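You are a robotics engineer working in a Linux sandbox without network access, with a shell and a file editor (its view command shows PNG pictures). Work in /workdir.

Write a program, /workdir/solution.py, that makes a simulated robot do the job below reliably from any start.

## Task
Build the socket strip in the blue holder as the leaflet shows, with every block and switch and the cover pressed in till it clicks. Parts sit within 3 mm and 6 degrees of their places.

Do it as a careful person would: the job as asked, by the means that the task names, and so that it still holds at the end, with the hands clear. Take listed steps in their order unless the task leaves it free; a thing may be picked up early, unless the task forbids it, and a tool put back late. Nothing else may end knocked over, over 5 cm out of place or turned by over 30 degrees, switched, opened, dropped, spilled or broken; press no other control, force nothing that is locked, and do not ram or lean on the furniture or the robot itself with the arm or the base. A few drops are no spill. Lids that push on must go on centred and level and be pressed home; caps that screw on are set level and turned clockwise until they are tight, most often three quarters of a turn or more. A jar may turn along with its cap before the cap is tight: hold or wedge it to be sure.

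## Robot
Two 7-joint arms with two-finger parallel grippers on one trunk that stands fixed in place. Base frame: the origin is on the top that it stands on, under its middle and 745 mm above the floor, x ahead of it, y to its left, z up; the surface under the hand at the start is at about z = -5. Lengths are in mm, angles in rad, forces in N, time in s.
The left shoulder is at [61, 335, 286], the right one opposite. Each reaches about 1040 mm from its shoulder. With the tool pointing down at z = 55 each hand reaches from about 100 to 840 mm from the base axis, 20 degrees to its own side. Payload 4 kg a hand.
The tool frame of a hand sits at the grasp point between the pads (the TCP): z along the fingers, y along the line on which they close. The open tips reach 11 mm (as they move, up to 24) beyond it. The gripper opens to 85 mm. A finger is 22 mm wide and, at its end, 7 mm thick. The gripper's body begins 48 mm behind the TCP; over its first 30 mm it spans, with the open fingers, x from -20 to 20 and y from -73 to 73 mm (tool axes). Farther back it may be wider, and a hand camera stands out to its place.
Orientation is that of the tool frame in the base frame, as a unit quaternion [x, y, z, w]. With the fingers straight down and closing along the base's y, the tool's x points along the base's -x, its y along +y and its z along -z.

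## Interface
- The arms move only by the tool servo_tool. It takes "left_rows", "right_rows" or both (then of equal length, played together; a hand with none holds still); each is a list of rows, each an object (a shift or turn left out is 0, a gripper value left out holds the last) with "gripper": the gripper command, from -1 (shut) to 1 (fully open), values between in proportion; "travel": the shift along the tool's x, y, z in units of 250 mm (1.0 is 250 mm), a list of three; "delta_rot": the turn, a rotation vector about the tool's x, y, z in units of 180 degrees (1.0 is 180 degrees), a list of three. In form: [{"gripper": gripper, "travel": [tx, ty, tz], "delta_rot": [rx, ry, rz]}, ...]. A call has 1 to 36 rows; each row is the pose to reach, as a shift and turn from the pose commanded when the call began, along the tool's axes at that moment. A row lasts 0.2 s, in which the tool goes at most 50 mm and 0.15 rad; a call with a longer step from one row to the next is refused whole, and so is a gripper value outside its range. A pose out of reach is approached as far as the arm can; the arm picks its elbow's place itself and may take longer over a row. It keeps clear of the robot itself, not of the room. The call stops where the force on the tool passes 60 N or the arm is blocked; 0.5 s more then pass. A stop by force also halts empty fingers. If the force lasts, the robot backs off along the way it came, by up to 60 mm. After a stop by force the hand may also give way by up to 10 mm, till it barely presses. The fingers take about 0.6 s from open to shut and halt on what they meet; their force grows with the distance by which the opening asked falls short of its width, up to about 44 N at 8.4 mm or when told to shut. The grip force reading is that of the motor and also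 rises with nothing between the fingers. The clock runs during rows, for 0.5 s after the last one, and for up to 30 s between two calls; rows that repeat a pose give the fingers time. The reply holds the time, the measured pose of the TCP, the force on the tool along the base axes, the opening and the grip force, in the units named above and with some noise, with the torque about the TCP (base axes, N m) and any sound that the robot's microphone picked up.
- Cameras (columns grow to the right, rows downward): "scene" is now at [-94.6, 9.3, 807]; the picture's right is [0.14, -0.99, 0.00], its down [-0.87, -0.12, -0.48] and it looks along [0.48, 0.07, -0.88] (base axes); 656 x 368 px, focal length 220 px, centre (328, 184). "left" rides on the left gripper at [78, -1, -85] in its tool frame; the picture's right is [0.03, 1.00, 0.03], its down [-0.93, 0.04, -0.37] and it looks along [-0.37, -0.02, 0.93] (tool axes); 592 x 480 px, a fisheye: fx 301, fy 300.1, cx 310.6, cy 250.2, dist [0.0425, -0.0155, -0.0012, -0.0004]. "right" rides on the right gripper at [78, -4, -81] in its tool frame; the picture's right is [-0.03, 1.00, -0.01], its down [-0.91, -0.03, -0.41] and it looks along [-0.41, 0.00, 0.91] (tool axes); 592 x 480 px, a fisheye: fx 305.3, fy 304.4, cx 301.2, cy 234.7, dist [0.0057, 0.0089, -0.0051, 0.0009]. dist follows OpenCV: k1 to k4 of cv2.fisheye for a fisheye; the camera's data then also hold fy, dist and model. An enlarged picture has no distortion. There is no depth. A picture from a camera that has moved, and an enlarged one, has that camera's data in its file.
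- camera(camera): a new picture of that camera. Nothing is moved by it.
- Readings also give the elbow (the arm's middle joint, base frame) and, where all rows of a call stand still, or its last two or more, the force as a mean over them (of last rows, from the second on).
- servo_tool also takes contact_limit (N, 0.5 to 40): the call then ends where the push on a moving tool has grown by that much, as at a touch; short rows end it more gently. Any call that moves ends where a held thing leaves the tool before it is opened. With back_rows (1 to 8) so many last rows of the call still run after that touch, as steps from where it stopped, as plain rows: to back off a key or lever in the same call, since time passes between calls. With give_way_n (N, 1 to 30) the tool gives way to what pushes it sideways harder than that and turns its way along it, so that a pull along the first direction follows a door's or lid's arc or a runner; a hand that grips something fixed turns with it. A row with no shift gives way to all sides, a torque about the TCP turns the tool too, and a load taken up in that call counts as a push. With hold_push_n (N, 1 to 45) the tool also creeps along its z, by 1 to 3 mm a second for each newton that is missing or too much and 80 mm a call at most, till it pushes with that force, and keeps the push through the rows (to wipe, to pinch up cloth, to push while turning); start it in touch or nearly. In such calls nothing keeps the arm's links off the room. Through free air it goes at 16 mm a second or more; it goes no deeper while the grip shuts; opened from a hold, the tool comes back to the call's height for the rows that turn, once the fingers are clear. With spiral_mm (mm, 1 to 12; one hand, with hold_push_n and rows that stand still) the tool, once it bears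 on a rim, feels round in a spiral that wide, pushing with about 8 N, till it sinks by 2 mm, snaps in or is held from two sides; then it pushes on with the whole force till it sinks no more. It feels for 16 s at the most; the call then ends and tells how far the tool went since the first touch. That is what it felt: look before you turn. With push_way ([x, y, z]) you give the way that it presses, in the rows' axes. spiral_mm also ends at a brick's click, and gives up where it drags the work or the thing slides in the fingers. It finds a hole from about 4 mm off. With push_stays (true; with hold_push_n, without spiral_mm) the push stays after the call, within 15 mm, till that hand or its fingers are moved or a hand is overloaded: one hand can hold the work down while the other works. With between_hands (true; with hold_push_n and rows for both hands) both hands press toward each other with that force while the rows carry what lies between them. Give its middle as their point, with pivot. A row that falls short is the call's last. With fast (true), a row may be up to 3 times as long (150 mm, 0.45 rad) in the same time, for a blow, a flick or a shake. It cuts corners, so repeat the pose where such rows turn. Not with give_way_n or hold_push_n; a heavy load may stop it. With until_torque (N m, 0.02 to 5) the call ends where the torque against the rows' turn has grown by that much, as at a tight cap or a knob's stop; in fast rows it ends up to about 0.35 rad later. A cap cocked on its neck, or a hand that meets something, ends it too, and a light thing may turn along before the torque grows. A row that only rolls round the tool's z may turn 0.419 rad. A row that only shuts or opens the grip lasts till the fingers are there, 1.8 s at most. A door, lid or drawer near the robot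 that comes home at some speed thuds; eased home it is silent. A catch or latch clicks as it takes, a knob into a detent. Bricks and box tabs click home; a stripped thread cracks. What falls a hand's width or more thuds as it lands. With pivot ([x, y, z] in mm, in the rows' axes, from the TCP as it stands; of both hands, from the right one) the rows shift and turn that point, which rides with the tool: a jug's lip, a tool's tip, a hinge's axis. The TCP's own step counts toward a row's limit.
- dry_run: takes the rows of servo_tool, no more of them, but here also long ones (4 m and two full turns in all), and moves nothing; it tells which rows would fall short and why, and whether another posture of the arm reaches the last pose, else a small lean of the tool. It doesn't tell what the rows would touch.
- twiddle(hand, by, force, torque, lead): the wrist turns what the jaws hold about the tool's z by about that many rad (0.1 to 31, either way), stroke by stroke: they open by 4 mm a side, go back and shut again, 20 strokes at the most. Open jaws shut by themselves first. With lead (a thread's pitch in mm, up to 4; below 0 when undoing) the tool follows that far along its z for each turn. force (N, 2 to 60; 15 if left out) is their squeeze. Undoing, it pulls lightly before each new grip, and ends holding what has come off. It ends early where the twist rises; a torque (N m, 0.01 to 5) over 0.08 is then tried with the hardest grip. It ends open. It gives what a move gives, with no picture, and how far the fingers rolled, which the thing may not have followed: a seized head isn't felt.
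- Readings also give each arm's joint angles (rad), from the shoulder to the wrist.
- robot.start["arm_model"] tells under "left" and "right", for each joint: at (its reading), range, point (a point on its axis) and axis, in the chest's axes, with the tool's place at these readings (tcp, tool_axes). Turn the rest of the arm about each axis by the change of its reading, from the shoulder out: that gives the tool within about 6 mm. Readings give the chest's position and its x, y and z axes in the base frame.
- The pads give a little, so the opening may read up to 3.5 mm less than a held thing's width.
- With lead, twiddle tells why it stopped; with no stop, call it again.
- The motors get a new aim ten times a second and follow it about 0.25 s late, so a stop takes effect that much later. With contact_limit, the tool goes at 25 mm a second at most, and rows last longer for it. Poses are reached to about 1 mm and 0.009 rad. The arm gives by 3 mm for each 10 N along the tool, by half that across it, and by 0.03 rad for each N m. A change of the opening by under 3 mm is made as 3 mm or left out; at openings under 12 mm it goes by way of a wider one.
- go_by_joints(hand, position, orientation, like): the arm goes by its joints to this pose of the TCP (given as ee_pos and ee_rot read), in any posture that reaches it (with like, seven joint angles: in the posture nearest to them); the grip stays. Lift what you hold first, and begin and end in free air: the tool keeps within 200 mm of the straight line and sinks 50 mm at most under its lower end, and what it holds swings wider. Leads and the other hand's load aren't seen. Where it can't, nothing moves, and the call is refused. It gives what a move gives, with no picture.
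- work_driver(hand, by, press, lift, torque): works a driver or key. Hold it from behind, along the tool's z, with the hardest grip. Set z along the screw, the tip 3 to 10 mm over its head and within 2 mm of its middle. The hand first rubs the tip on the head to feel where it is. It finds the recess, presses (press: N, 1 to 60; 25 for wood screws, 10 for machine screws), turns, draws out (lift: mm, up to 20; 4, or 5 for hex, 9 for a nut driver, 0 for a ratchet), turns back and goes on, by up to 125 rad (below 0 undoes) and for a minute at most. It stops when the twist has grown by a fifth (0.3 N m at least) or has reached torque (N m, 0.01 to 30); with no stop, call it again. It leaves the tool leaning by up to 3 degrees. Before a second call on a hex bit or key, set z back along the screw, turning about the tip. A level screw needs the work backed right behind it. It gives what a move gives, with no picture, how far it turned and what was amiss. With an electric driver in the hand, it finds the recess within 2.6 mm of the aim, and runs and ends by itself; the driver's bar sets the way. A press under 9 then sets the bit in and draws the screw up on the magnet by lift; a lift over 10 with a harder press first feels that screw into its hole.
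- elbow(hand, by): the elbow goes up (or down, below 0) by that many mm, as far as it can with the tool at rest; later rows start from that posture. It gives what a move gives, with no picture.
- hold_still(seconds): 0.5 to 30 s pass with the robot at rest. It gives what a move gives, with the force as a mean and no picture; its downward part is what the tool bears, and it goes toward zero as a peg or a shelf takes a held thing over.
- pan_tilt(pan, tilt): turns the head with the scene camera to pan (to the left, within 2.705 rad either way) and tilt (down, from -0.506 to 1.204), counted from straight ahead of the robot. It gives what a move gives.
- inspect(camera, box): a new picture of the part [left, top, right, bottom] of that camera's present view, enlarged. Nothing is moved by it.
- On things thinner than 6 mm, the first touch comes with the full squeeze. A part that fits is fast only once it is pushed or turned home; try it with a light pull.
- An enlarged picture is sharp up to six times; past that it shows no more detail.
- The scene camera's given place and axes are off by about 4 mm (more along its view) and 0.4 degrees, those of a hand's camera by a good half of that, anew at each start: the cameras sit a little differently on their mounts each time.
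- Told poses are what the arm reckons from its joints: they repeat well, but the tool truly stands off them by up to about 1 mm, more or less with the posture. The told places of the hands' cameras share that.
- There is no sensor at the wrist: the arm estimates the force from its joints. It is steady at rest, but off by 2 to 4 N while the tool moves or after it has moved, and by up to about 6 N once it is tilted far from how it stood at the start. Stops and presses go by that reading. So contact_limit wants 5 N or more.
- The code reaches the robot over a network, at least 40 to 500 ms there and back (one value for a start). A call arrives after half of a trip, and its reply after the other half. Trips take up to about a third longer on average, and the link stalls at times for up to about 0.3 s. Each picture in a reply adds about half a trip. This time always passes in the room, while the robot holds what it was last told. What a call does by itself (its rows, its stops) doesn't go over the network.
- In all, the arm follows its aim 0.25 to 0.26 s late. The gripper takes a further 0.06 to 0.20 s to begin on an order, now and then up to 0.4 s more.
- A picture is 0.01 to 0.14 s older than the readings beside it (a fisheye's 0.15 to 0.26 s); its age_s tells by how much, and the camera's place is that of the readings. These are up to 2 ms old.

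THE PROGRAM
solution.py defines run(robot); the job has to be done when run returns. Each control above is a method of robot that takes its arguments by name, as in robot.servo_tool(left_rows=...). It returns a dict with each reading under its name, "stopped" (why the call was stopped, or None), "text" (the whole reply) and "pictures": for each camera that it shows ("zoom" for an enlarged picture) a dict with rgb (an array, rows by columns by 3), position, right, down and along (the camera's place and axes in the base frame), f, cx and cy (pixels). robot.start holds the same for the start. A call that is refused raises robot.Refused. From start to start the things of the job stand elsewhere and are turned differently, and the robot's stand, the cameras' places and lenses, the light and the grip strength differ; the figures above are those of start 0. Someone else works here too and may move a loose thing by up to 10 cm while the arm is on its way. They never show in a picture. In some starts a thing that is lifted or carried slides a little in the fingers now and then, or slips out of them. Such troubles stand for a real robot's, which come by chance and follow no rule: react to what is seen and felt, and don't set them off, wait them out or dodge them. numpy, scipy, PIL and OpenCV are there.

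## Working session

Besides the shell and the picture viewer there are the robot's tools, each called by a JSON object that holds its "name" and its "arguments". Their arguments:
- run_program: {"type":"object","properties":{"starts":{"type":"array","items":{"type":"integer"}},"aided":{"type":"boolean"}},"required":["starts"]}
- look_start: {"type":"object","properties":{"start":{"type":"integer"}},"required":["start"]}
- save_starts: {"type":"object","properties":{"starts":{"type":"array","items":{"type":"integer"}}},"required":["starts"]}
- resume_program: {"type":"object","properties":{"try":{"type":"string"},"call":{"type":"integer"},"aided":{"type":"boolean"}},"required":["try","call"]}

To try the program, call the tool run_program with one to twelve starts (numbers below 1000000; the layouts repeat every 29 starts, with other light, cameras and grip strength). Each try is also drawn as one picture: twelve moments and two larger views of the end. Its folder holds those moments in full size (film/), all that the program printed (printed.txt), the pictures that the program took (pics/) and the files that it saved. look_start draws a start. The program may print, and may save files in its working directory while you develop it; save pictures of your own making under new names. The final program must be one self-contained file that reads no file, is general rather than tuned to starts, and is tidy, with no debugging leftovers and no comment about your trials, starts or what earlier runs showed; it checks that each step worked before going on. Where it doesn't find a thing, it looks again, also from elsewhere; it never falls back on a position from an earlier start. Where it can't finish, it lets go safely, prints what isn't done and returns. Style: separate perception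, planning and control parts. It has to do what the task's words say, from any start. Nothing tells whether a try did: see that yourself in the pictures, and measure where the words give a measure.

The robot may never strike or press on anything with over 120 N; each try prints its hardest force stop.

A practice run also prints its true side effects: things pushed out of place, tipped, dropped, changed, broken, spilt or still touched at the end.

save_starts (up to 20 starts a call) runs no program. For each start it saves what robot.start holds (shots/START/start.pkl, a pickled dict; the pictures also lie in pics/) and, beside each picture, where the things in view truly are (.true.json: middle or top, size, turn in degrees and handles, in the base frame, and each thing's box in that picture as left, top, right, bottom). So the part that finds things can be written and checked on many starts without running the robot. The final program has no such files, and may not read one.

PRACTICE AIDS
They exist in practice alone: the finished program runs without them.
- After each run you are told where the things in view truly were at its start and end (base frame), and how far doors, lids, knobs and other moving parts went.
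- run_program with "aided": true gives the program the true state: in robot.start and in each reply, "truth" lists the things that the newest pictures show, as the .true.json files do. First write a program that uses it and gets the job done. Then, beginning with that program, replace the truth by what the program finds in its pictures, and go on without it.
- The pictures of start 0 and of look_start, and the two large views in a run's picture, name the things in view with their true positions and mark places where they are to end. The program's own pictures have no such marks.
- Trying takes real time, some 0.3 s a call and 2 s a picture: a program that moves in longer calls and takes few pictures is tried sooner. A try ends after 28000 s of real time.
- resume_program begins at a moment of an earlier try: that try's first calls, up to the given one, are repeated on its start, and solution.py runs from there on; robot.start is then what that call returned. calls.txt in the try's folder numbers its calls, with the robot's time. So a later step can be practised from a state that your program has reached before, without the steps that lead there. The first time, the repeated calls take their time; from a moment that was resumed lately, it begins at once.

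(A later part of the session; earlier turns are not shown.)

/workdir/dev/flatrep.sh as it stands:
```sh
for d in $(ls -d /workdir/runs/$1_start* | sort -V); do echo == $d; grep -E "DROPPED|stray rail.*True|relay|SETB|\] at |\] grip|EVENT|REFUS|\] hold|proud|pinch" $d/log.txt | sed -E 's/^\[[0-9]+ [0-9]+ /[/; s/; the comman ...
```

{"name": "run_program", "arguments": {"starts": [0,3,5,6,28]}}

```text
start 0: the program ran to its end; ended at 541 s after 234 calls; force stops 0; side effects: none; picture: runs/061_start0/film.png
truly, at the start (base frame, mm): brass contact rail middle [342.0, 380.0, 8.0], turned -92.0 degrees; brass contact rail middle [374.0, 379.0, 8.0], turned -92.0 degrees; mains connector middle [399.0, 567.0, 5.0], turned -165.0 degrees; fuse carrier middle [393.0, 150.0, 0.0], turned -99.0 degrees; overload breaker middle [470.0, 101.0, 3.0], turned -153.0 degrees; pilot lamp middle [485.0, -109.0, 0.0], turned -103.0 degrees; red rocker switch middle [334.0, 207.0, 2.0], turned -47.0 degrees; outlet block middle [68.0, 111.0, 11.0], turned -10.0 degrees; yellow rocker switch middle [379.0, -64.0, 2.0], turned -51.0 degrees; outlet block middle [148.0, -165.0, 11.0], turned -98.0 degrees; green rocker switch middle [400.0, -137.0, 2.0], turned 53.0 degrees; outlet block middle [133.0, 141.0, 11.0], turned -52.0 degrees; blue rocker switch middle [465.0, 8.0, 2.0], turned 140.0 degrees; outlet block middle [225.0, -19.0, 11.0], turned -11.0 degrees; charger block middle [222.0, 77.0, 4.0], turned 39.0 degrees; socket strip cover middle [460.0, 321.0, 10.0], turned -88.0 degrees
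truly, at the end (base frame, mm): brass contact rail middle [265.0, 385.0, 12.0], turned -93.0 degrees; brass contact rail middle [374.0, 379.0, 8.0], turned -92.0 degrees; mains connector middle [399.0, 567.0, 5.0], turned -165.0 degrees; fuse carrier middle [393.0, 150.0, 0.0], turned -99.0 degrees; overload breaker middle [470.0, 101.0, 3.0], turned -153.0 degrees; pilot lamp middle [485.0, -109.0, 0.0], turned -103.0 degrees; red rocker switch middle [334.0, 207.0, 2.0], turned -47.0 degrees; outlet block middle [68.0, 111.0, 11.0], turned -10.0 degrees; yellow rocker switch middle [379.0, -64.0, 2.0], turned -51.0 degrees; outlet block middle [148.0, -165.0, 11.0], turned -98.0 degrees; green rocker switch middle [400.0, -137.0, 2.0], turned 53.0 degrees; outlet block middle [133.0, 141.0, 11.0], turned -52.0 degrees; blue rocker switch middle [465.0, 8.0, 2.0], turned 140.0 degrees; outlet block middle [225.0, -19.0, 11.0], turned -11.0 degrees; charger block middle [222.0, 77.0, 4.0], turned 39.0 degrees; socket strip cover middle [460.0, 321.0, 10.0], turned -88.0 degrees
gave up the fingers missed the rail

start 3: the program ran to its end; ended at 722 s after 342 calls; force stops 0; side effects: ps rail0 was dropped, not set down; picture: runs/061_start3/film.png
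truly, at the start (base frame, mm): brass contact rail middle [344.0, 375.0, 14.0], turned -90.0 degrees; brass contact rail middle [379.0, 375.0, 14.0], turned -90.0 degrees; mains connector middle [314.0, 63.0, 11.0], turned -177.0 degrees; fuse carrier middle [125.0, 259.0, 6.0], turned 95.0 degrees; overload breaker middle [329.0, -5.0, 9.0], turned -92.0 degrees; pilot lamp middle [189.0, 211.0, 6.0], turned -130.0 degrees; red rocker switch middle [415.0, 179.0, 7.0], turned 42.0 degrees; outlet block middle [349.0, 592.0, 17.0], turned -36.0 degrees; yellow rocker switch middle [465.0, 34.0, 7.0], turned 62.0 degrees; outlet block middle [107.0, 77.0, 17.0], turned -179.0 degrees; green rocker switch middle [410.0, 122.0, 7.0], turned -162.0 degrees; outlet block middle [473.0, -236.0, 17.0], turned -148.0 degrees; blue rocker switch middle [197.0, 109.0, 7.0], turned -113.0 degrees; outlet block middle [247.0, -1.0, 17.0], turned -82.0 degrees; charger block middle [331.0, 140.0, 10.0], turned -144.0 degrees; socket strip cover middle [466.0, 411.0, 16.0], turned -96.0 degrees
truly, at the end (base frame, mm): brass contact rail middle [331.0, 380.0, 14.0], turned -89.0 degrees; brass contact rail middle [251.0, 375.0, 18.0], turned -90.0 degrees; mains connector middle [314.0, 63.0, 11.0], turned -177.0 degrees; fuse carrier middle [125.0, 259.0, 6.0], turned 95.0 degrees; overload breaker middle [329.0, -5.0, 9.0], turned -92.0 degrees; pilot lamp middle [189.0, 211.0, 6.0], turned -130.0 degrees; red rocker switch middle [415.0, 179.0, 7.0], turned 42.0 degrees; outlet block middle [349.0, 592.0, 17.0], turned -36.0 degrees; yellow rocker switch middle [465.0, 34.0, 7.0], turned 62.0 degrees; outlet block middle [107.0, 77.0, 17.0], turned -179.0 degrees;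 green rocker switch middle [410.0, 122.0, 7.0], turned -162.0 degrees; outlet block middle [473.0, -236.0, 17.0], turned -148.0 degrees; blue rocker switch middle [197.0, 109.0, 7.0], turned -113.0 degrees; outlet block middle [247.0, -1.0, 17.0], turned -82.0 degrees; charger block middle [331.0, 140.0, 10.0], turned -144.0 degrees; socket strip cover middle [466.0, 411.0, 16.0], turned -96.0 degrees
rail seated
gave up the left arm fell short: stopped in row 4 (left hand): the held thing left the tool; the commanded pose is now the measured one

start 5: the program ran to its end; ended at 614 s after 237 calls; force stops 0; side effects: none; picture: runs/061_start5/film.png
truly, at the start (base frame, mm): brass contact rail middle [333.0, 110.0, 5.0], turned -92.0 degrees; brass contact rail middle [367.0, 109.0, 5.0], turned -92.0 degrees; mains connector middle [245.0, -212.0, 2.0], turned 100.0 degrees; fuse carrier middle [478.0, -402.0, -3.0], turned -38.0 degrees; overload breaker middle [133.0, -195.0, 0.0], turned 131.0 degrees; pilot lamp middle [485.0, -340.0, -3.0], turned 179.0 degrees; red rocker switch middle [130.0, -80.0, -2.0], turned -91.0 degrees; outlet block middle [364.0, 316.0, 8.0], turned 2.0 degrees; yellow rocker switch middle [374.0, -302.0, -2.0], turned 16.0 degrees; outlet block middle [339.0, -259.0, 8.0], turned -130.0 degrees; green rocker switch middle [203.0, -137.0, -2.0], turned 18.0 degrees; outlet block middle [345.0, -185.0, 8.0], turned 11.0 degrees; blue rocker switch middle [450.0, -193.0, -2.0], turned -157.0 degrees; outlet block middle [457.0, -243.0, 8.0], turned 179.0 degrees; charger block middle [269.0, -302.0, 1.0], turned 85.0 degrees; socket strip cover middle [444.0, 84.0, 8.0], turned -89.0 degrees
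truly, at the end (base frame, mm): brass contact rail middle [333.0, 110.0, 5.0], turned -92.0 degrees; brass contact rail middle [240.0, 111.0, 10.0], turned -93.0 degrees; mains connector middle [245.0, -212.0, 2.0], turned 100.0 degrees; fuse carrier middle [478.0, -402.0, -3.0], turned -38.0 degrees; overload breaker middle [133.0, -195.0, 0.0], turned 131.0 degrees; pilot lamp middle [485.0, -340.0, -3.0], turned 179.0 degrees; red rocker switch middle [130.0, -80.0, -2.0], turned -91.0 degrees; outlet block middle [364.0, 316.0, 8.0], turned 2.0 degrees; yellow rocker switch middle [374.0, -302.0, -2.0], turned 16.0 degrees; outlet block middle [339.0, -259.0, 8.0], turned -130.0 degrees; green rocker switch middle [203.0, -137.0, -2.0], turned 18.0 degrees; outlet block middle [345.0, -185.0, 8.0], turned 11.0 degrees; blue rocker switch middle [450.0, -193.0, -2.0], turned -157.0 degrees; outlet block middle [457.0, -243.0, 8.0], turned 179.0 degrees; charger block middle [269.0, -302.0, 1.0], turned 85.0 degrees; socket strip cover middle [444.0, 84.0, 8.0], turned -89.0 degrees
gave up the left arm fell short: stopped in row 1 (left hand): the held thing left the tool; the commanded pose is now the measured one

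start 6: the program ran to its end; ended at 681 s after 233 calls; force stops 0; side effects: ps rail1 was dropped, not set down; picture: runs/061_start6/film.png
truly, at the start (base frame, mm): brass contact rail middle [250.0, 303.0, 6.0], turned -85.0 degrees; brass contact rail middle [284.0, 306.0, 6.0], turned -85.0 degrees; mains connector middle [360.0, -111.0, 3.0], turned -114.0 degrees; fuse carrier middle [381.0, -2.0, -2.0], turned 96.0 degrees; overload breaker middle [311.0, 134.0, 1.0], turned 90.0 degrees; pilot lamp middle [193.0, 26.0, -2.0], turned -141.0 degrees; red rocker switch middle [330.0, 79.0, -1.0], turned -54.0 degrees; outlet block middle [59.0, 116.0, 9.0], turned -34.0 degrees; yellow rocker switch middle [240.0, -52.0, -1.0], turned -64.0 degrees; outlet block middle [134.0, -205.0, 9.0], turned 23.0 degrees; green rocker switch middle [387.0, 70.0, -1.0], turned 173.0 degrees; outlet block middle [272.0, 29.0, 9.0], turned 84.0 degrees; blue rocker switch middle [116.0, 135.0, -1.0], turned -25.0 degrees; outlet block middle [183.0, -76.0, 9.0], turned 178.0 degrees; charger block middle [262.0, 494.0, 2.0], turned -150.0 degrees; socket strip cover middle [381.0, 329.0, 9.0], turned 89.0 degrees
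truly, at the end (base frame, mm): brass contact rail middle [250.0, 303.0, 6.0], turned -85.0 degrees; brass contact rail middle [175.0, 293.0, 11.0], turned -83.0 degrees; mains connector middle [360.0, -111.0, 3.0], turned -114.0 degrees; fuse carrier middle [381.0, -2.0, -2.0], turned 96.0 degrees; overload breaker middle [311.0, 134.0, 1.0], turned 90.0 degrees; pilot lamp middle [193.0, 26.0, -2.0], turned -141.0 degrees; red rocker switch middle [330.0, 79.0, -1.0], turned -54.0 degrees; outlet block middle [59.0, 116.0, 9.0], turned -34.0 degrees; yellow rocker switch middle [240.0, -52.0, -1.0], turned -64.0 degrees; outlet block middle [134.0, -205.0, 9.0], turned 23.0 degrees; green rocker switch middle [387.0, 70.0, -1.0], turned 173.0 degrees; outlet block middle [272.0, 29.0, 9.0], turned 84.0 degrees; blue rocker switch middle [116.0, 135.0, -1.0], turned -25.0 degrees; outlet block middle [183.0, -76.0, 9.0], turned 178.0 degrees; charger block middle [262.0, 494.0, 2.0], turned -150.0 degrees; socket strip cover middle [381.0, 329.0, 9.0], turned 89.0 degrees
gave up the fingers missed the rail

start 28: the program ran to its end; ended at 575 s after 239 calls; force stops 0; side effects: ps rail1 was dropped, not set down; picture: runs/061_start28/film.png
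truly, at the start (base frame, mm): brass contact rail middle [260.0, 435.0, 6.0], turned -84.0 degrees; brass contact rail middle [292.0, 439.0, 6.0], turned -84.0 degrees; mains connector middle [261.0, 624.0, 3.0], turned -78.0 degrees; fuse carrier middle [160.0, 209.0, -1.0], turned -42.0 degrees; overload breaker middle [255.0, 124.0, 2.0], turned 20.0 degrees; pilot lamp middle [210.0, 104.0, -1.0], turned -56.0 degrees; red rocker switch middle [48.0, 130.0, 0.0], turned 82.0 degrees; outlet block middle [204.0, 47.0, 9.0], turned -149.0 degrees; yellow rocker switch middle [445.0, 53.0, 0.0], turned -151.0 degrees; outlet block middle [403.0, 198.0, 9.0], turned 111.0 degrees; green rocker switch middle [381.0, 104.0, 0.0], turned 8.0 degrees; outlet block middle [431.0, -46.0, 9.0], turned -58.0 degrees; blue rocker switch middle [102.0, -2.0, 0.0], turned 53.0 degrees; outlet block middle [301.0, 183.0, 9.0], turned 6.0 degrees; charger block middle [226.0, 161.0, 3.0], turned -171.0 degrees; socket strip cover middle [359.0, 451.0, 9.0], turned -81.0 degrees
truly, at the end (base frame, mm): brass contact rail middle [260.0, 435.0, 6.0], turned -84.0 degrees; brass contact rail middle [187.0, 427.0, 11.0], turned -91.0 degrees; mains connector middle [261.0, 624.0, 3.0], turned -78.0 degrees; fuse carrier middle [160.0, 209.0, -1.0], turned -42.0 degrees; overload breaker middle [255.0, 124.0, 2.0], turned 20.0 degrees; pilot lamp middle [210.0, 104.0, -1.0], turned -56.0 degrees; red rocker switch middle [48.0, 130.0, 0.0], turned 82.0 degrees; outlet block middle [204.0, 47.0, 9.0], turned -149.0 degrees; yellow rocker switch middle [445.0, 53.0, 0.0], turned -151.0 degrees; outlet block middle [403.0, 198.0, 9.0], turned 111.0 degrees; green rocker switch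 middle [381.0, 104.0, 0.0], turned 8.0 degrees; outlet block middle [431.0, -46.0, 9.0], turned -58.0 degrees; blue rocker switch middle [102.0, -2.0, 0.0], turned 53.0 degrees; outlet block middle [301.0, 183.0, 9.0], turned 6.0 degrees; charger block middle [226.0, 161.0, 3.0], turned -171.0 degrees; socket strip cover middle [359.0, 451.0, 9.0], turned -81.0 degrees
gave up the fingers missed the rail
```

```bash
cd /workdir && dev/flatrep.sh 061
```

```text
== /workdir/runs/061_start0
[c70] DROPPED [257.96 383.92 84.52]
[c86] stray rail 4 [261.93 384.91 13.02] [ 0. 1. -0.04] True
[c86] relay [('r', 0, [-30, 0, 0], [262, 385, 17]), ('r', 45, [-30, 0, 0], [380, 0, 124]), ('l', 45, [60, 0, 4], [380, 0, 124]), ('l', 10, [60, 0, 4], [250, 384, 11])]
[c105] pinch 16.3
[c103] at [-0.31 0.23 -1.91] [-0.5, -2.5, 3.7] grip 18.78 0.0
[c107] SETBACK the fingers missed the rail
[c152] stray rail 4 [262.49 385.22 12.43] [0. 1. 0.] True
[c152] relay [('l', 0, [90, 0, 0], [262, 385, 16]), ('l', 45, [90, 0, 0], [380, 0, 124]), ('r', 45, [0, 0, 4], [380, 0, 124]), ('r', 10, [0, 0, 4], [250, 384, 11])]
[c165] EVENT servo_tool stopped in row 1 (left hand): the held thing left the tool
[c167] SETBACK the left arm fell short: stopped in row 1 (left hand): the held thing left the tool
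[c213] stray rail 4 [264.94 384.87 12.31] [0. 1. 0.03] True
[c213] relay [('r', 0, [-60, 0, 0], [265, 385, 16]), ('r', 45, [-60, 0, 0], [380, 0, 124]), ('l', 45, [60, 0, 4], [380, 0, 124]), ('l', 10, [60, 0, 4], [250, 384, 11])]
[c229] pinch 17.2
[c227] at [-0.1 0.32 -1.55] [-1.1, -3.3, 3.6] grip 18.78 0.0
[c231] SETBACK the fingers missed the rail
[c231] SETBACK FINAL the fingers missed the rail
== /workdir/runs/061_start3
[c71] DROPPED [279.88 374.65 89.36]
[c87] stray rail 4 [286.73 378.71 22. ] [ 0. -0.99 0.11] True
[c87] relay [('l', 0, [-60, -0, 0], [287, 379, 26]), ('l', 45, [-60, -0, 0], [380, 0, 130]), ('r', 45, [0, 0, -2], [380, 0, 130]), ('r', 10, [0, 0, -2], [250, 375, 18])]
[c106] pinch 20.4
[c104] at [ 0.57 0.58 -4.39] [-0.3, 2.1, -1.2] grip 20.49 20.4
[c115] hold [(0.59, [-0, -0.1, 0.1], 0.1), (0.84, [-1, -0.2, -1.8], -0.0)]
[c104] at [ 0.57 0.58 -4.39] [-0.3, 2.1, -1.2] grip 2.0
[c132] hold [(0.72, [-0, -0, 0], -0.0), (0.66, [-0.3, -0.2, 1.5], -0.5)]
[c164] proud -1.17
[c181] DROPPED [361.23 375.31 89.91]
[c197] stray rail 4 [346.14 379.42 15.68] [ 0. 1. -0.09] True
[c197] relay [('l', 0, [-30, 0, 0], [346, 379, 20]), ('l', 45, [-30, 0, 0], [380, 0, 130]), ('r', 45, [30, 0, -2], [380, 0, 130]), ('r', 10, [30, 0, -2], [297, 375, 18])]
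[c213] EVENT servo_tool stopped in row 1 (left hand): the held thing left the tool
[c214] SETBACK the left arm fell short: stopped in row 1 (left hand): the held thing left the tool
[c260] stray rail 4 [335.86 379.79 15.98] [-0. 1. -0.1] True
[c260] relay [('l', 0, [-30, 0, 0], [336, 380, 20]), ('l', 45, [-30, 0, 0], [380, 0, 130]), ('r', 45, [30, 0, -2], [380, 0, 130]), ('r', 10, [30, 0, -2], [297, 375, 18])]
[c274] EVENT servo_tool stopped in row 4 (left hand): the held thing left the tool
[c275] SETBACK the left arm fell short: stopped in row 4 (left hand): the held thing left the tool
[c321] stray rail 4 [332.56 379.74 15.12] [0.01 1. 0.04] True
[c321] relay [('l', 0, [30, 0, 0], [333, 380, 19]), ('l', 45, [30, 0, 0], [380, 0, 130]), ('r', 45, [-30, 0, -2], [380, 0, 130]), ('r', 10, [-30, 0, -2], [297, 375, 18])]
== /workdir/runs/061_start5
[c51] EVENT servo_tool stopped in row 3 (left hand): the held thing left the tool
[c72] DROPPED [273.89 112.53 82.27]
[c88] stray rail 4 [256.94 112.37 10.61] [ 0. 1. -0.08] True
[c88] relay [('r', 0, [30, 0, 0], [257, 112, 15]), ('r', 45, [30, 0, 0], [380, 0, 121]), ('l', 45, [-30, 0, -2], [380, 0, 121]), ('l', 0, [-30, 0, -2], [240, 114, 10])]
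[c106] pinch 18.9
[c104] at [ 0.44 0.35 -1.92] [-0.7, -0.1, 6.3] grip 20.55 0.0
[c108] SETBACK the fingers missed the rail
[c153] stray rail 4 [254.1 112.53 10.31] [ 0. 1. -0.02] True
[c153] relay [('l', 0, [-30, 0, 0], [254, 113, 14]), ('l', 45, [-30, 0, 0], [380, 0, 121]), ('r', 45, [30, 0, -2], [380, 0, 121]), ('r', 0, [30, 0, -2], [240, 114, 10])]
[c166] EVENT servo_tool stopped in row 1 (left hand): the held thing left the tool
[c167] pinch 19.2
[c165] at [ 0.49 -0.31 -1.44] [-2.5, -0.2, 9] grip 20.55 0.0
[c169] SETBACK the fingers missed the rail
[c215] stray rail 4 [247.99 111.8 10.69] [ 0. 1. -0.1] True
[c215] relay [('l', 0, [30, 0, 0], [248, 112, 15]), ('l', 45, [30, 0, 0], [380, 0, 121]), ('r', 45, [-30, 0, -2], [380, 0, 121]), ('r', 0, [-30, 0, -2], [240, 114, 10])]
[c234] EVENT servo_tool stopped in row 1 (left hand): the held thing left the tool
[c235] SETBACK the left arm fell short: stopped in row 1 (left hand): the held thing left the tool
[c235] SETBACK FINAL the left arm fell short: stopped in row 1 (left hand): the held thing left the tool
== /workdir/runs/061_start6
[c68] DROPPED [184. 297.3 80.87]
[c85] stray rail 4 [176.22 293.81 10.61] [-0. 1. 0.05] True
[c85] relay [('r', 0, [90, 0, 0], [176, 294, 15]), ('r', 45, [90, 0, 0], [380, 0, 251]), ('l', 45, [-60, 0, -2], [380, 0, 251]), ('l', 27, [-60, 0, -2], [157, 295, 9])]
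[c102] pinch 18.4
[c100] at [ 0.43 0.76 -1.12] [-1.4, -1.2, 6] grip 20.1 0.0
[c104] SETBACK the fingers missed the rail
[c149] stray rail 4 [175.31 293.19 11.84] [-0. 1. -0.03] True
[c149] relay [('r', 0, [90, 0, 0], [175, 293, 16]), ('r', 45, [90, 0, 0], [380, 0, 251]), ('l', 45, [-60, 0, -2], [380, 0, 251]), ('l', 27, [-60, 0, -2], [157, 295, 9])]
[c169] pinch 18.4
[c167] at [ 0.42 0.47 -2.22] [-1.6, -1.8, 5.7] grip 20.1 0.0
[c171] SETBACK the fingers missed the rail
[c216] stray rail 4 [176.05 292.58 10.8 ] [0. 1. 0.01] True
[c216] relay [('r', 0, [90, 0, 0], [176, 293, 15]), ('r', 45, [90, 0, 0], [380, 0, 251]), ('l', 45, [-60, 0, -2], [380, 0, 251]), ('l', 27, [-60, 0, -2], [157, 295, 9])]
[c229] pinch 16.8
[c227] at [ 0. 0.02 -1.17] [-0.9, -2.6, 7.7] grip 20.1 0.0
[c231] SETBACK the fingers missed the rail
[c231] SETBACK FINAL the fingers missed the rail
== /workdir/runs/061_start28
[c73] DROPPED [195.67 428.55 82.96]
[c85] stray rail 3 [205.1 430.65 11.34] [-0. -0.99 0.13] True
[c85] relay [('r', 0, [90, -0, 0], [205, 431, 15]), ('r', 45, [90, -0, 0], [380, 0, 123]), ('l', 45, [-30, 0, 5], [380, 0, 123]), ('l', 20, [-30, 0, 5], [169, 426, 10])]
[c106] pinch 18.3
[c107] EVENT servo_tool stopped in row 1 (right hand): the held thing left the tool
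[c104] at [ 0.31 0.62 -1.6 ] [-1.5, -1.2, 5.4] grip 19.0 0.0
[c108] SETBACK the fingers missed the rail
[c155] stray rail 4 [197.87 428.99 11.52] [-0. -1. -0.05] True
[c155] relay [('r', 0, [60, -0, 0], [198, 429, 16]), ('r', 45, [60, -0, 0], [380, 0, 123]), ('l', 45, [-30, 0, 5], [380, 0, 123]), ('l', 20, [-30, 0, 5], [169, 426, 10])]
[c174] pinch 18.9
[c175] EVENT servo_tool stopped in row 1 (right hand): the held thing left the tool
[c172] at [-0.23 1.01 -1.84] [-0.9, -2.7, 3.6] grip 19.0 0.0
[c176] SETBACK the fingers missed the rail
[c217] stray rail 3 [191.89 427.48 10.75] [ 0. -1. 0.09] True
[c217] relay [('r', 0, [90, -0, 0], [192, 427, 15]), ('r', 45, [90, -0, 0], [380, 0, 123]), ('l', 45, [-30, 0, 5], [380, 0, 123]), ('l', 20, [-30, 0, 5], [169, 426, 10])]
[c234] pinch 18.3
[c235] EVENT servo_tool stopped in row 1 (right hand): the held thing left the tool
[c232] at [ 0.18 0.22 -1.03] [-1.5, -2.7, 6.4] grip 19.0 0.0
[c236] SETBACK the fingers missed the rail
[c236] SETBACK FINAL the fingers missed the rail
```

```bash
cd /workdir && ls && wc -l src/*.py && diff -rq src /tmp/src_056; cat dev/build.py
```

```text
data
dev
pics
runs
shots
solution.py
src
start0
tab.py
    13 src/00_head.py
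   191 src/10_geometry.py
   118 src/15_robot.py
   205 src/20_kit.py
   255 src/30_vision.py
   312 src/35_search.py
    52 src/38_clutter.py
   265 src/40_bench.py
   146 src/50_space.py
   333 src/55_plan.py
   187 src/60_arm.py
   409 src/70_build.py
  2486 total
Files src/20_kit.py and /tmp/src_056/20_kit.py differ
Files src/35_search.py and /tmp/src_056/35_search.py differ
Files src/40_bench.py and /tmp/src_056/40_bench.py differ
Files src/50_space.py and /tmp/src_056/50_space.py differ
Files src/55_plan.py and /tmp/src_056/55_plan.py differ
Files src/60_arm.py and /tmp/src_056/60_arm.py differ
Files src/70_build.py and /tmp/src_056/70_build.py differ
import glob,sys,re
s=''.join(open(f).read() for f in sorted(glob.glob('/workdir/src/*.py')))
if 'final' in sys.argv: s=''.join(l for l in s.splitlines(True) if not l.rstrip().endswith('#dbg'))
else: s+=open('/workdir/dev/prelude.py').read()+''.join(open(a).read() for a in sys.argv[1:])
compile(s,'s','exec'); open('/workdir/solution.py','w').write(s); print(len(s.splitlines()),'lines')
```

```bash
cd /workdir && diff -u /tmp/src_056/ src/ | head -700
```

```text
diff -u /tmp/src_056/20_kit.py src/20_kit.py
--- /tmp/src_056/20_kit.py	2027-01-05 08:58:16.409089655 +0000
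+++ src/20_kit.py	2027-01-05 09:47:45.030954460 +0000
@@ -88,6 +88,11 @@
             for x, y in product((1, -1), repeat=2)]
 
 
+def on_both_sides(drawing, y):
+    """A level drawing set upright on the two faces that lie at a distance y from the middle."""
+    return [drawing.placed(half_turn @ Pose(-y * EY, turn(EX * QUARTER))) for half_turn in yaws(180)]
+
+
 def rocker_edges():
     """The outline of a switch's rocker, which dips in its middle."""
     edges = [Edges.rim(BLOCK_TOP, (5.6, 10), 2, (0, 0))]
@@ -111,9 +116,7 @@
         "outlet": [Edges.circle(top + EY * y, 2.6, bright=1) for y in (9.9, -9.9)],
         "charger": [Edges.rectangle(top + EX * x, (1.6, 4.5), 1.5, bright=1) for x in (4.2, -4.2)],
     }[kind]
-    contact = Edges.rectangle((0, 0, 0), (3, 5.5), 1.5)
-    return marks + [contact.placed(Pose((0, side * half[1], -3.5), turn(-EX * side * QUARTER)))
-                    for side in (1, -1) if kind != "lamp"]
+    return marks + on_both_sides(Edges.rectangle(-3.5 * EY, (3, 5.5), 1.5), half[1]) * (kind != "lamp")
 
 
 def block_dabs(kind, colour, half):
@@ -173,6 +176,14 @@
     return Shape([Box(Pose(), RAIL_HALF)], edges, dabs)
 
 
+def fallen_rail_shape():
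+    """Out of a slot, a rail also shows its foot; the copper contacts on its faces mark its top."""
+    (solids, edges, dabs, _), (x, y, z) = rail_shape().nominal, RAIL_HALF
+    foot = Edges.line((-x, -z, 0), (x, -z, 0), 5)
+    contacts = Edges.join(Edges.rectangle((place, 3.3, 0), (3, 5.2), 5) for place in range(-112, 113, 32))
+    return Shape(solids, edges + on_both_sides(foot, y), dabs, on_both_sides(contacts, y))
+
+
 def rack_shape():
     *half, top = RACK_HALF
     dabs = [((x, y, top), EZ, "wood") for x, y in product(np.linspace(-138, 138, 12), (28, -28))]
diff -u /tmp/src_056/35_search.py src/35_search.py
--- /tmp/src_056/35_search.py	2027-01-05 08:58:16.409156265 +0000
+++ src/35_search.py	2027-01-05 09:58:58.368377719 +0000
@@ -229,31 +229,42 @@
     """Ways in which a fallen thing may lie, in groups that differ in their yaw; a long one keeps near its last heading."""
     if shape.long:
         return [yaws(2, 24, Pose(R=turn(EZ * heading(last.R[:, 0])) @ turn(EY * pitch) @ turn(EX * roll)))
-                for pitch, roll in product((0, 0.04, -0.04), np.radians(range(-90, 90, 15)))]
+                for pitch, roll in product((0, 0.04, -0.04), np.radians(range(-135, 136, 15)))]
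     ups = unit(np.tan(Box(Pose(), (2, 2, 2)).surface(1) * np.pi / 8) + 1e-6 * EX)
     return [yaws(15, rest=Pose(R=swing(up, EZ))) for up in ups[ups @ (1, 0.01, 0) > 0]]
 
 
 def is_credible(views, shape, pose):
-    """Whether each paint of a shape shows; what shows no colour needs a close outline, as holes look like it too."""
+    """Whether each paint of a shape shows. What shows no colour needs a close outline, as holes look like it too,
+    and a long thing needs its marks, as there are many long edges."""
     paints, shares = paint_match(views, shape, pose)
     if {list(PAINTS)[int(paint)] for paint in paints} <= {"black", "grey"} and outline_match(views, shape, pose) < 0.76:
         return False
+    if shape.long and mark_evidence(views, shape, pose, shape.marks) < 0.12:
+        return False
     return all(np.mean([0.5, *shares[paints == paint]]) > 0.2 for paint in set(paints))
 
 
-def stray_sightings(views, shape, last, places):
-    """The poses, best first, in which a fallen thing seems to lie with its middle at one of some places.
+def credible_fits(views, shape, poses):
+    """Refines rough poses of a fallen thing, and gives the credible ones with their merits, the best first.
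 
     What it lies on may tint it, so a very close outline makes up for colours that are off."""
-    if not shape.long:
-        places = places[sum(paint_cover(views, paint, places) for paint in set(shape.dabs[:, 6])) > 0.35]
     fits = []
-    for pose in [last] + [pose for rests in tumbles(shape, last) for pose in rough_poses(views, shape, rests, places, 3)[:4]]:
-        pose = fit_free(views, shape, pose, CLOSE_REACHES)
-        score = likeness(views, shape, pose) + 3 * max(0.0, outline_match(views, shape, pose) - 0.77) * (not shape.long)
+    for pose in (fit_free(views, shape, pose, CLOSE_REACHES) for pose in poses):
+        score = likeness(views, shape, pose) + 3 * max(0.0, outline_match(views, shape, pose) - 0.77)
         if score > GOOD_LIKENESS and is_credible(views, shape, pose):
             fits.append((score + 0.3 * mark_evidence(views, shape, pose, shape.marks), pose))
+    return sorted(fits, key=lambda fit: -fit[0])
+
+
+def stray_sightings(views, shape, last, places):
+    """The poses, best first, in which a fallen thing seems to lie with its middle at one of some places."""
+    if not shape.long:
+        places = places[sum(paint_cover(views, paint, places) for paint in set(shape.dabs[:, 6])) > 0.35]
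+    rough = [pose for rests in tumbles(shape, last) for pose in rough_poses(views, shape, rests, places, 3)[:4]]
+    fits = credible_fits(views, shape, [last, *rough])
+    if fits and shape.long:
+        fits += credible_fits(views, shape, [fits[0][1] @ Pose(EX * shift) for shift in range(-64, 65, 8)])
     log('strays', len(places), sorted([round(float(s[0]), 2) for s in fits])[::-1][:8])  #dbg
     return [pose for _, pose in sorted(fits, key=lambda fit: -fit[0])]
 
diff -u /tmp/src_056/40_bench.py src/40_bench.py
--- /tmp/src_056/40_bench.py	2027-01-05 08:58:16.409140235 +0000
+++ src/40_bench.py	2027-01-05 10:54:09.788641543 +0000
@@ -3,7 +3,7 @@
 # ======================================================================
 
 BUILD_ORDER = ("rail", "mains", "fuse", "breaker", "lamp", "outlet", "switch", "charger", "cover")
-SEARCH_RADIUS = 100.0
+SEARCH_RADIUS, NEARLY_FLAT = 100.0, 0.22
 WALL = Box.between((-20, -2000, 0), (900, 2000, 1500))
 
 
@@ -37,6 +37,10 @@
     def solids(self):
         return [box.placed(self.pose) for box in self.shape.solids] if self.pose else []
 
+    def load(self, hold):
+        """Points on its surface in the frame of a tool that holds it."""
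+        return hold.local(self.shape.body.surface(12))
+
     def hides_its_top(self):
         """Whether this is a lying block of which it is not yet known which end is the top."""
         return not (self.examined or self.stray) and self.pose.R[2, 2] < 0.7
@@ -188,6 +192,8 @@
 
     def find_stray(self, part, views, spot):
         """Searches close views round a spot for a part that may lie on or against other things."""
+        if part in self.rails:
+            part.shape = fallen_rail_shape().at_scale(self.scale)
         solids, thinnest = self.solids(), part.shape.half.min()
         views = [view.behind(box.grown(-2) for box in solids) for view in views]
         heights = self.table_z + np.arange(2, 60, 5)
@@ -196,6 +202,8 @@
         places = places[(gaps > max(-2, thinnest - 12)) & (gaps < thinnest + 16)]
         for pose in stray_sightings(views, part.shape, part.last_pose, places):
             log('stray', part, len(views), pose.p, pose.R[2], self.has_room(part, pose))  #dbg
+            if part in self.rails and abs(pose.R[2, 2]) < NEARLY_FLAT:
+                pose = Pose(pose.p, swing(pose.R[:, 2], unit(pose.R[:, 2] * (1, 1, 0))) @ pose.R)
             if self.has_room(part, pose):
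                 part.pose, part.stray = pose, True
                 part.entered = self.has_entered(part)
@@ -207,7 +215,7 @@
         if sunk or part.shape.body.placed(pose).corners()[:, 2].min() < self.table_z - 4:
             return False
         if part.shape.long:
-            return all(pose.gap(other.pose)[0] > part.shape.half.min() for other in self.known())
+            return all(np.hypot(*other.pose.local(pose.p)[1:]) > 5 for other in self.rails if other.pose)
         return not any(other.overlaps(part, pose) for other in (*self.blocks, *self.rails, self.rack))
 
     def has_entered(self, part):
diff -u /tmp/src_056/50_space.py src/50_space.py
--- /tmp/src_056/50_space.py	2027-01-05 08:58:16.409104665 +0000
+++ src/50_space.py	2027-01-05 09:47:45.032117742 +0000
@@ -2,7 +2,7 @@
 # Planning: free space and ways through it
 # ======================================================================
 
-CARRY_HEIGHT, CLOSING_IN = 95.0, 35.0
+CARRY_HEIGHT, CLOSING_IN, STANDING_BACK = 95.0, 35.0, 130.0
 SIGHT_LINE = unit((-0.25, 0, 1))
 
 
@@ -44,6 +44,12 @@
         slim = hand[:, 3] < 10
         return min(own, self.room(hand[slim]), self.room(np.concatenate([hand[~slim], arm])))
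 
+    def is_open(self, start, tool, load):
+        """Whether the arm can get from a posture to a tool pose close by, and has room there and half way."""
+        postures = [self.chain.posture(self.chain.tool(start).towards(tool, share), np.sign(start[5])) for share in (1, 0.5)]
+        return all(q is not None and np.abs(q - start).max() < 1.2 and self.clearance(q, FULL_OPENING, load) > 8
+                   for q in postures)
+
     def descent(self, tool, bend, opening, least):
         """The least clearance on the way down to a tool pose; -1 if under least or out of reach."""
         poses = (tool, overhead(tool, self.table_z), tool.towards(poised(tool), 0.5), poised(tool), tool.raised(-10))
@@ -120,6 +126,11 @@
     return lifted(poised(tool), table_z)
 
 
+def backed(tool):
+    """Where a hand waits while the other comes to or leaves a thing that they pass in the air."""
+    return tool @ Pose(-STANDING_BACK * EZ)
+
+
 def sights_round(direction, bearings, elevations, distances):
     """Offsets of an eye round a direction, with angles in degrees."""
     return [turn(EZ * (heading(direction) + bearing)) @ turn(-EY * elevation) @ EX * distance
diff -u /tmp/src_056/55_plan.py src/55_plan.py
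--- /tmp/src_056/55_plan.py	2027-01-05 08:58:16.409183545 +0000
+++ src/55_plan.py	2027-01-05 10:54:09.789134004 +0000
@@ -8,6 +8,7 @@
 ENTRY_DEPTHS = {"rail": 10.0, "cover": 8.0}
 CARRY_COST, CHANGE_OF_HANDS_COST, TOPPLING_COST, AVERSION = 30.0, 12.0, 60.0, 20.0
 MOST_STATES = 600
+MEETING_SPOTS, GAP_BETWEEN_GRASPS = grid((380, 280, 460), (0, -150, 150), (130, 260)).reshape(-1, 3), 55.0
 
 # Where the camera stands for a survey, where it looks and how the hand is turned; an idle arm waits at its last.
 SURVEY_HEIGHT = 430.0
@@ -34,11 +35,15 @@
         self.opening, self.least_gap = (width + 5, 0.05) if tight else (max(width + 10, 13), 1.5)
 
 
+class Pinch(Grasp):
+    """A grasp with the very tips of the fingers on the edges of a strip that lies flat."""
+
+
 class Visit:
     """A hand coming down to a part's pose with a grasp, from the posture q above it."""
 
-    def __init__(self, grasp, pose, q, into_seat=False):
-        self.grasp, self.pose, self.q, self.into_seat = grasp, pose, q, into_seat
+    def __init__(self, grasp, pose, q, into_seat=False, in_air=False):
+        self.grasp, self.pose, self.q, self.into_seat, self.in_air = grasp, pose, q, into_seat, in_air
 
     def room(self, space, tool, least):
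         """The clearance of the hand, open and shut, on its way down to a tool pose; -1 if under least."""
@@ -68,6 +73,19 @@
                 yield from (Grasp(side, Pose(tips - approach * tip_reach(width), R), width, cost, tight) for side in SIDES)
 
 
+def pinches_of(shape):
+    width = 2 * shape.half[2]
+    for side, closing, approach, offset in product(SIDES, (EZ, -EZ), (EY, -EY), shape.offsets()):
+        R = np.array([np.cross(closing, approach), closing, approach]).T
+        yield Pinch(side, Pose(EX * offset - approach * tip_reach(width), R), width, (offset / 12) ** 2, tight=True)
+
+
+def may_meet(one, other):
+    """Whether two hands have room to hold a long part with these grasps at once."""
+    points = [FINGERTIPS, -90 * EZ]
+    return one.side != other.side and np.abs(one.hold(points)[:, :1] - other.hold(points)[:, 0]).min() > GAP_BETWEEN_GRASPS
+
+
 def lean_of(tool):
     """The angle in degrees between the fingers and straight down."""
     return np.degrees(np.arccos(np.clip(-tool.R[2, 2], -1, 1)))
@@ -171,18 +189,20 @@
             for travel, q in self.postures(grasp.side, tool, after):
                 yield cost + (CARRY_COST + grasp.cost) / 2 + travel, Visit(grasp, pose, q, into_seat)
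 
+    def safe_visits(self, spaces, part, grasps, poses, into_seat):
+        """The visits to some poses for which there is room, each with its cost, the cheapest first."""
+        options = [(cost + self.hazard(spaces[grasp.side], part, visit), visit) for grasp, pose in product(grasps, poses)
+                   for cost, visit in self.visits(grasp, pose, None, into_seat)]
+        return sorted((option for option in options if option[0] < np.inf), key=lambda option: option[0])
+
     def route(self, part, tight):
         """The cheapest chain of visits, taking and leaving by turns, that brings a part into its seat.
 
         A stray block is first set down on the table, where it can be told which end is its top."""
         spaces = {side: self.space(side, [part]) for side in SIDES}
         grasps, rests = list(grasps_of(part.shape, tight)), self.rests(part, spaces["left"])
-        seats, last_costs = yaws(180, rest=self.bench.seat_of(part))[part.kind == "cover":], {}
-        for grasp, seat in product(grasps, seats):
-            for cost, visit in self.visits(grasp, seat, None, True):
-                cost += self.hazard(spaces[grasp.side], part, visit)
-                if cost < last_costs.get(grasp, np.inf):
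-                    last_costs[grasp] = cost
+        seats = yaws(180, rest=self.bench.seat_of(part))[part.kind == "cover":]
+        last_costs = {visit.grasp: cost for cost, visit in reversed(self.safe_visits(spaces, part, grasps, seats, True))}
 
         def may_finish(chain):
             return chain[-1].grasp in last_costs and not (len(chain) == 1 and part.stray and rests)
@@ -225,6 +245,35 @@
                     heappush(queue, (cost + extra + still_to_pay(longer), next(order), cost + extra, longer, not checked))
         return None
 
+    def relay(self, part):
+        """The chain of visits by which one hand picks up a rail that lies flat and the other takes it over; or None."""
+        if part not in self.bench.rails:
+            return None
+        spaces, seats = {side: self.space(side, [part]) for side in SIDES}, yaws(180, rest=self.bench.seat_of(part))
+        takes = self.safe_visits(spaces, part, pinches_of(part.shape), [part.pose.raised(4)], False)
+        leaves = self.safe_visits(spaces, part, grasps_of(part.shape, False), seats, True)
+        for (_, take), (_, leave) in sorted(product(takes, leaves), key=lambda pair: pair[0][0] + pair[1][0]):
+            meeting = may_meet(take.grasp, leave.grasp) and self.meeting(spaces, part, (take.grasp, leave.grasp))
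+            if meeting:
+                log('relay', [(v.grasp.side[0], round(lean_of(v.pose @ v.grasp.hold)), v.grasp.hold(FINGERTIPS).round().tolist(), v.pose.p.round().tolist()) for v in (take, *meeting, leave)])  #dbg
+                return [take, *meeting, leave]
+        return None
+
+    def meeting(self, spaces, part, grasps):
+        """A visit for each grasp to a pose in the air that the hands come at from their own sides; or None."""
+        fingers = {grasp.side: grasp.hold.R[:, 2] for grasp in grasps}
+        across, up = unit(fingers["right"] - fingers["left"]), -unit(fingers["right"] + fingers["left"])
+        for yaw, spot in product((0, 0.5, -0.5), MEETING_SPOTS + self.bench.table_z * EZ):
+            pose, visits = Pose(spot, [np.cross(across, up), across, up]).turned(EZ * yaw), []
+            for grasp in grasps:
+                space, tool, load = spaces[grasp.side], pose @ grasp.hold, part.load(grasp.hold)
+                postures = sorted(self.postures(grasp.side, backed(tool)), key=lambda option: option[0])
+                visits += [Visit(grasp, pose, q, in_air=True) for _, q in postures
+                           if space.clearance(q, FULL_OPENING, load) > 15 and space.is_open(q, tool, load)][:1]
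+            if len(visits) == 2:
+                return visits
+        return None
+
     def lowest(self, grasp, tool, heights):
         """The first of some heights over a tool pose at which the fingers have room to let go, or None."""
         space = self.space(grasp.side)
@@ -240,13 +289,8 @@
         """A tool pose up to a distance beside that of a visit, from which the camera sees past the hand's load."""
         space = self.space(visit.grasp.side)
         tool = space.chain.tool(visit.q)
-
-        def is_free(pose):
-            q = space.chain.posture(pose, np.sign(visit.q[5]))
-            return q is not None and np.abs(q - visit.q).max() < 1.2 and space.clearance(q, FULL_OPENING, load) > 8
-
         poses = [tool.moved(tool.R[:, 1] * distance * share) for share in (1, -1, 0.8, -0.8, 0.5, -0.5)]
-        return next((pose for pose in poses if is_free(pose) and is_free(tool.towards(pose, 0.5))), tool)
+        return next((pose for pose in poses if space.is_open(visit.q, pose, load)), tool)
 
     def press(self, thing):
         """The visit that presses on a thing in its seat with the fingertips, or None.
diff -u /tmp/src_056/60_arm.py src/60_arm.py
--- /tmp/src_056/60_arm.py	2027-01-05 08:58:16.409075935 +0000
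+++ src/60_arm.py	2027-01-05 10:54:09.789644464 +0000
@@ -142,6 +142,15 @@
         rows = [{"gripper": float(2 * min(opening, FULL_OPENING) / FULL_OPENING - 1)}]
         self.note(self.robot.servo_tool(**{f"{self.side}_rows": rows}))
 
+    def pinch(self, width):
+        """Bears on what a flat strip lies on, and lifts the strip by its edges; a hard grip would squeeze it out."""
+        start = self.aim
+        self.move(start.raised(-5), pace=2.0)
+        log('at', self.tool.p - start.p, self.force)  #dbg
+        self.grip(width - 2)
+        self.move(start.raised(3), pace=2.0)
+        log('pinch', self.opening)  #dbg
+
     def is_empty(self):
         return self.opening < 0.9
 
diff -u /tmp/src_056/70_build.py src/70_build.py
--- /tmp/src_056/70_build.py	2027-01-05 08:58:16.409198065 +0000
+++ src/70_build.py	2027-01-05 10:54:09.789425614 +0000
@@ -212,7 +212,7 @@
         seat = self.bench.base.pose.inverse() @ leave.pose
         for distance in (60, 100, 140) if part is self.bench.cover else (0,):
             if distance:
-                arm.move(self.planner.aside(leave, hold.local(part.shape.body.surface(12)), distance))
+                arm.move(self.planner.aside(leave, part.load(hold), distance))
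             views = arm.look(leave.pose(part.shape.spots()), 60)
             if self.bench.confirm_base(views, [box.placed(arm.tool @ hold.inverse()) for box in part.shape.solids]):
                 return self.bench.base.pose @ seat
@@ -230,52 +230,77 @@
 
     def carry(self, part):
         """Takes a part and leaves it in its seat, or on the table in a pose that is nearer to that."""
-        route = self.planner.route(part, tight=False) or self.planner.route(part, tight=True)
+        route = self.planner.route(part, tight=False) or self.planner.relay(part) or self.planner.route(part, tight=True)
         if not route:
             if part.stray:
                 part.lose(part.last_pose)
             raise Setback(f"no way to bring the {part} to its seat")
-        take, leave = route[:2]
-        grasp, arm = take.grasp, self.go(take.grasp.side, take.q)
-        arm.grip(max(grasp.opening, 45))
+        take, leave, *later = route
+        arm = self.go(take.grasp.side, take.q)
+        arm.grip(max(take.grasp.opening, 45))
         self.confirm(part, arm.look(part.pose(part.shape.spots()), 40))
         if np.greater(part.pose.gap(take.pose), (6, 0.15)).any():
             return
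-        tool, load = part.pose @ grasp.hold, grasp.hold.local(part.shape.body.surface(12))
-        self.pick(arm, part, take, tool)
-        origin, part.pose = part.pose, None
+        self.pick(arm, part, take)
+        if leave.in_air:
+            self.deliver(part, take, leave, partial(self.hand_over, later[0]))
+            take, leave = later
+        self.deliver(part, take, leave, self.insert if leave.into_seat else self.set_down)
+
+    def pick(self, arm, part, take):
+        tool = part.pose @ take.grasp.hold
+        arm.grip(take.grasp.opening)
+        try:
+            self.lower(arm, tool)
+            if isinstance(take.grasp, Pinch):
+                arm.pinch(take.grasp.width)
+            elif take.grasp.tight:
+                arm.move(tool.raised(-2))
+            arm.grip(0)
+            log('grip', take.grasp.width, arm.opening)  #dbg
+            if not arm.holds(take.grasp.width):
+                raise Setback(f"the fingers missed the {part}")
+        except Setback:
+            self.planner.shun(arm.side, take.q)
+            part.lose(part.pose)
+            arm.grip(take.grasp.opening)
+            raise
+
+    def deliver(self, part, take, leave, place):
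+        """Brings the part that a hand has just taken to its next visit, places it there and lets go."""
+        grasp, arm, origin, part.pose = take.grasp, self.arms[take.grasp.side], part.pose, None
         try:
             self.rise(arm)
-            self.go(arm.side, leave.q, load)
-            hold = self.check_hold(arm, part, grasp)
-            (self.insert if leave.into_seat else self.set_down)(arm, part, leave, hold)
+            self.go(arm.side, leave.q, part.load(grasp.hold))
+            place(arm, part, leave, self.check_hold(arm, part, grasp))
         except Setback:
             self.planner.shun(arm.side, leave.q)
             last_pose = arm.tool @ grasp.hold.inverse()
-            over_its_slot = part in self.bench.rails and np.hypot(*(last_pose.p - origin.p)[:2]) < 5
-            if self.put_back(arm, take, tool, load) or over_its_slot:
+            over_its_slot = part in self.bench.rails and not part.stray and np.hypot(*(last_pose.p - origin.p)[:2]) < 5
+            if self.put_back(arm, take, origin @ grasp.hold, part.load(grasp.hold)) or over_its_slot:
                 part.pose = origin
             else:
                 part.lose(last_pose)
             raise
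-        part.stray = False
+        part.stray = leave.in_air
         arm.grip(grasp.opening)
+        if leave.in_air:
+            with suppress(Setback):
+                arm.move(backed(arm.aim))
         self.rise(arm)
 
-    def pick(self, arm, part, take, tool):
-        arm.grip(take.grasp.opening)
+    def hand_over(self, take, giver, part, leave, hold):
+        """Holds a part out, and has the other hand take hold of it too."""
+        taker = self.arms[take.grasp.side]
+        self.steer(taker, take.q)
+        part.pose, waiting = leave.pose, taker.aim
         try:
-            self.lower(arm, tool)
-            if take.grasp.tight:
-                arm.move(tool.raised(-2))
-            arm.grip(0)
-            log('grip', take.grasp.width, arm.opening)  #dbg
-            if not arm.holds(take.grasp.width):
-                raise Setback(f"the fingers missed the {part}")
+            giver.move(leave.pose @ hold)
+            giver.settle()
+            self.pick(taker, part, take)
         except Setback:
-            self.planner.shun(arm.side, take.q)
-            part.lose(part.pose)
-            arm.grip(take.grasp.opening)
+            taker.move(waiting)
+            self.park(taker)
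             raise
 
     def lower(self, arm, tool):
@@ -326,12 +351,12 @@
         arm.grip(0)
         with suppress(Setback):
             self.rise(arm)
-            if not arm.is_empty():
+            if not (arm.is_empty() or take.in_air):
                 self.steer(arm, take.q, load)
                 self.lower(arm, tool)
                 back = True
         with suppress(Setback):
-            if not arm.is_empty() and arm.tool.p[2] > tool.p[2] + CLOSING_IN:
+            if not arm.is_empty() and (take.in_air or arm.tool.p[2] > tool.p[2] + CLOSING_IN):
                 arm.feel(arm.aim.raised(self.bench.table_z + 12 - arm.aim(FINGERTIPS)[2]))
         arm.grip(max(take.grasp.opening, arm.opening + 6))
         return back
```

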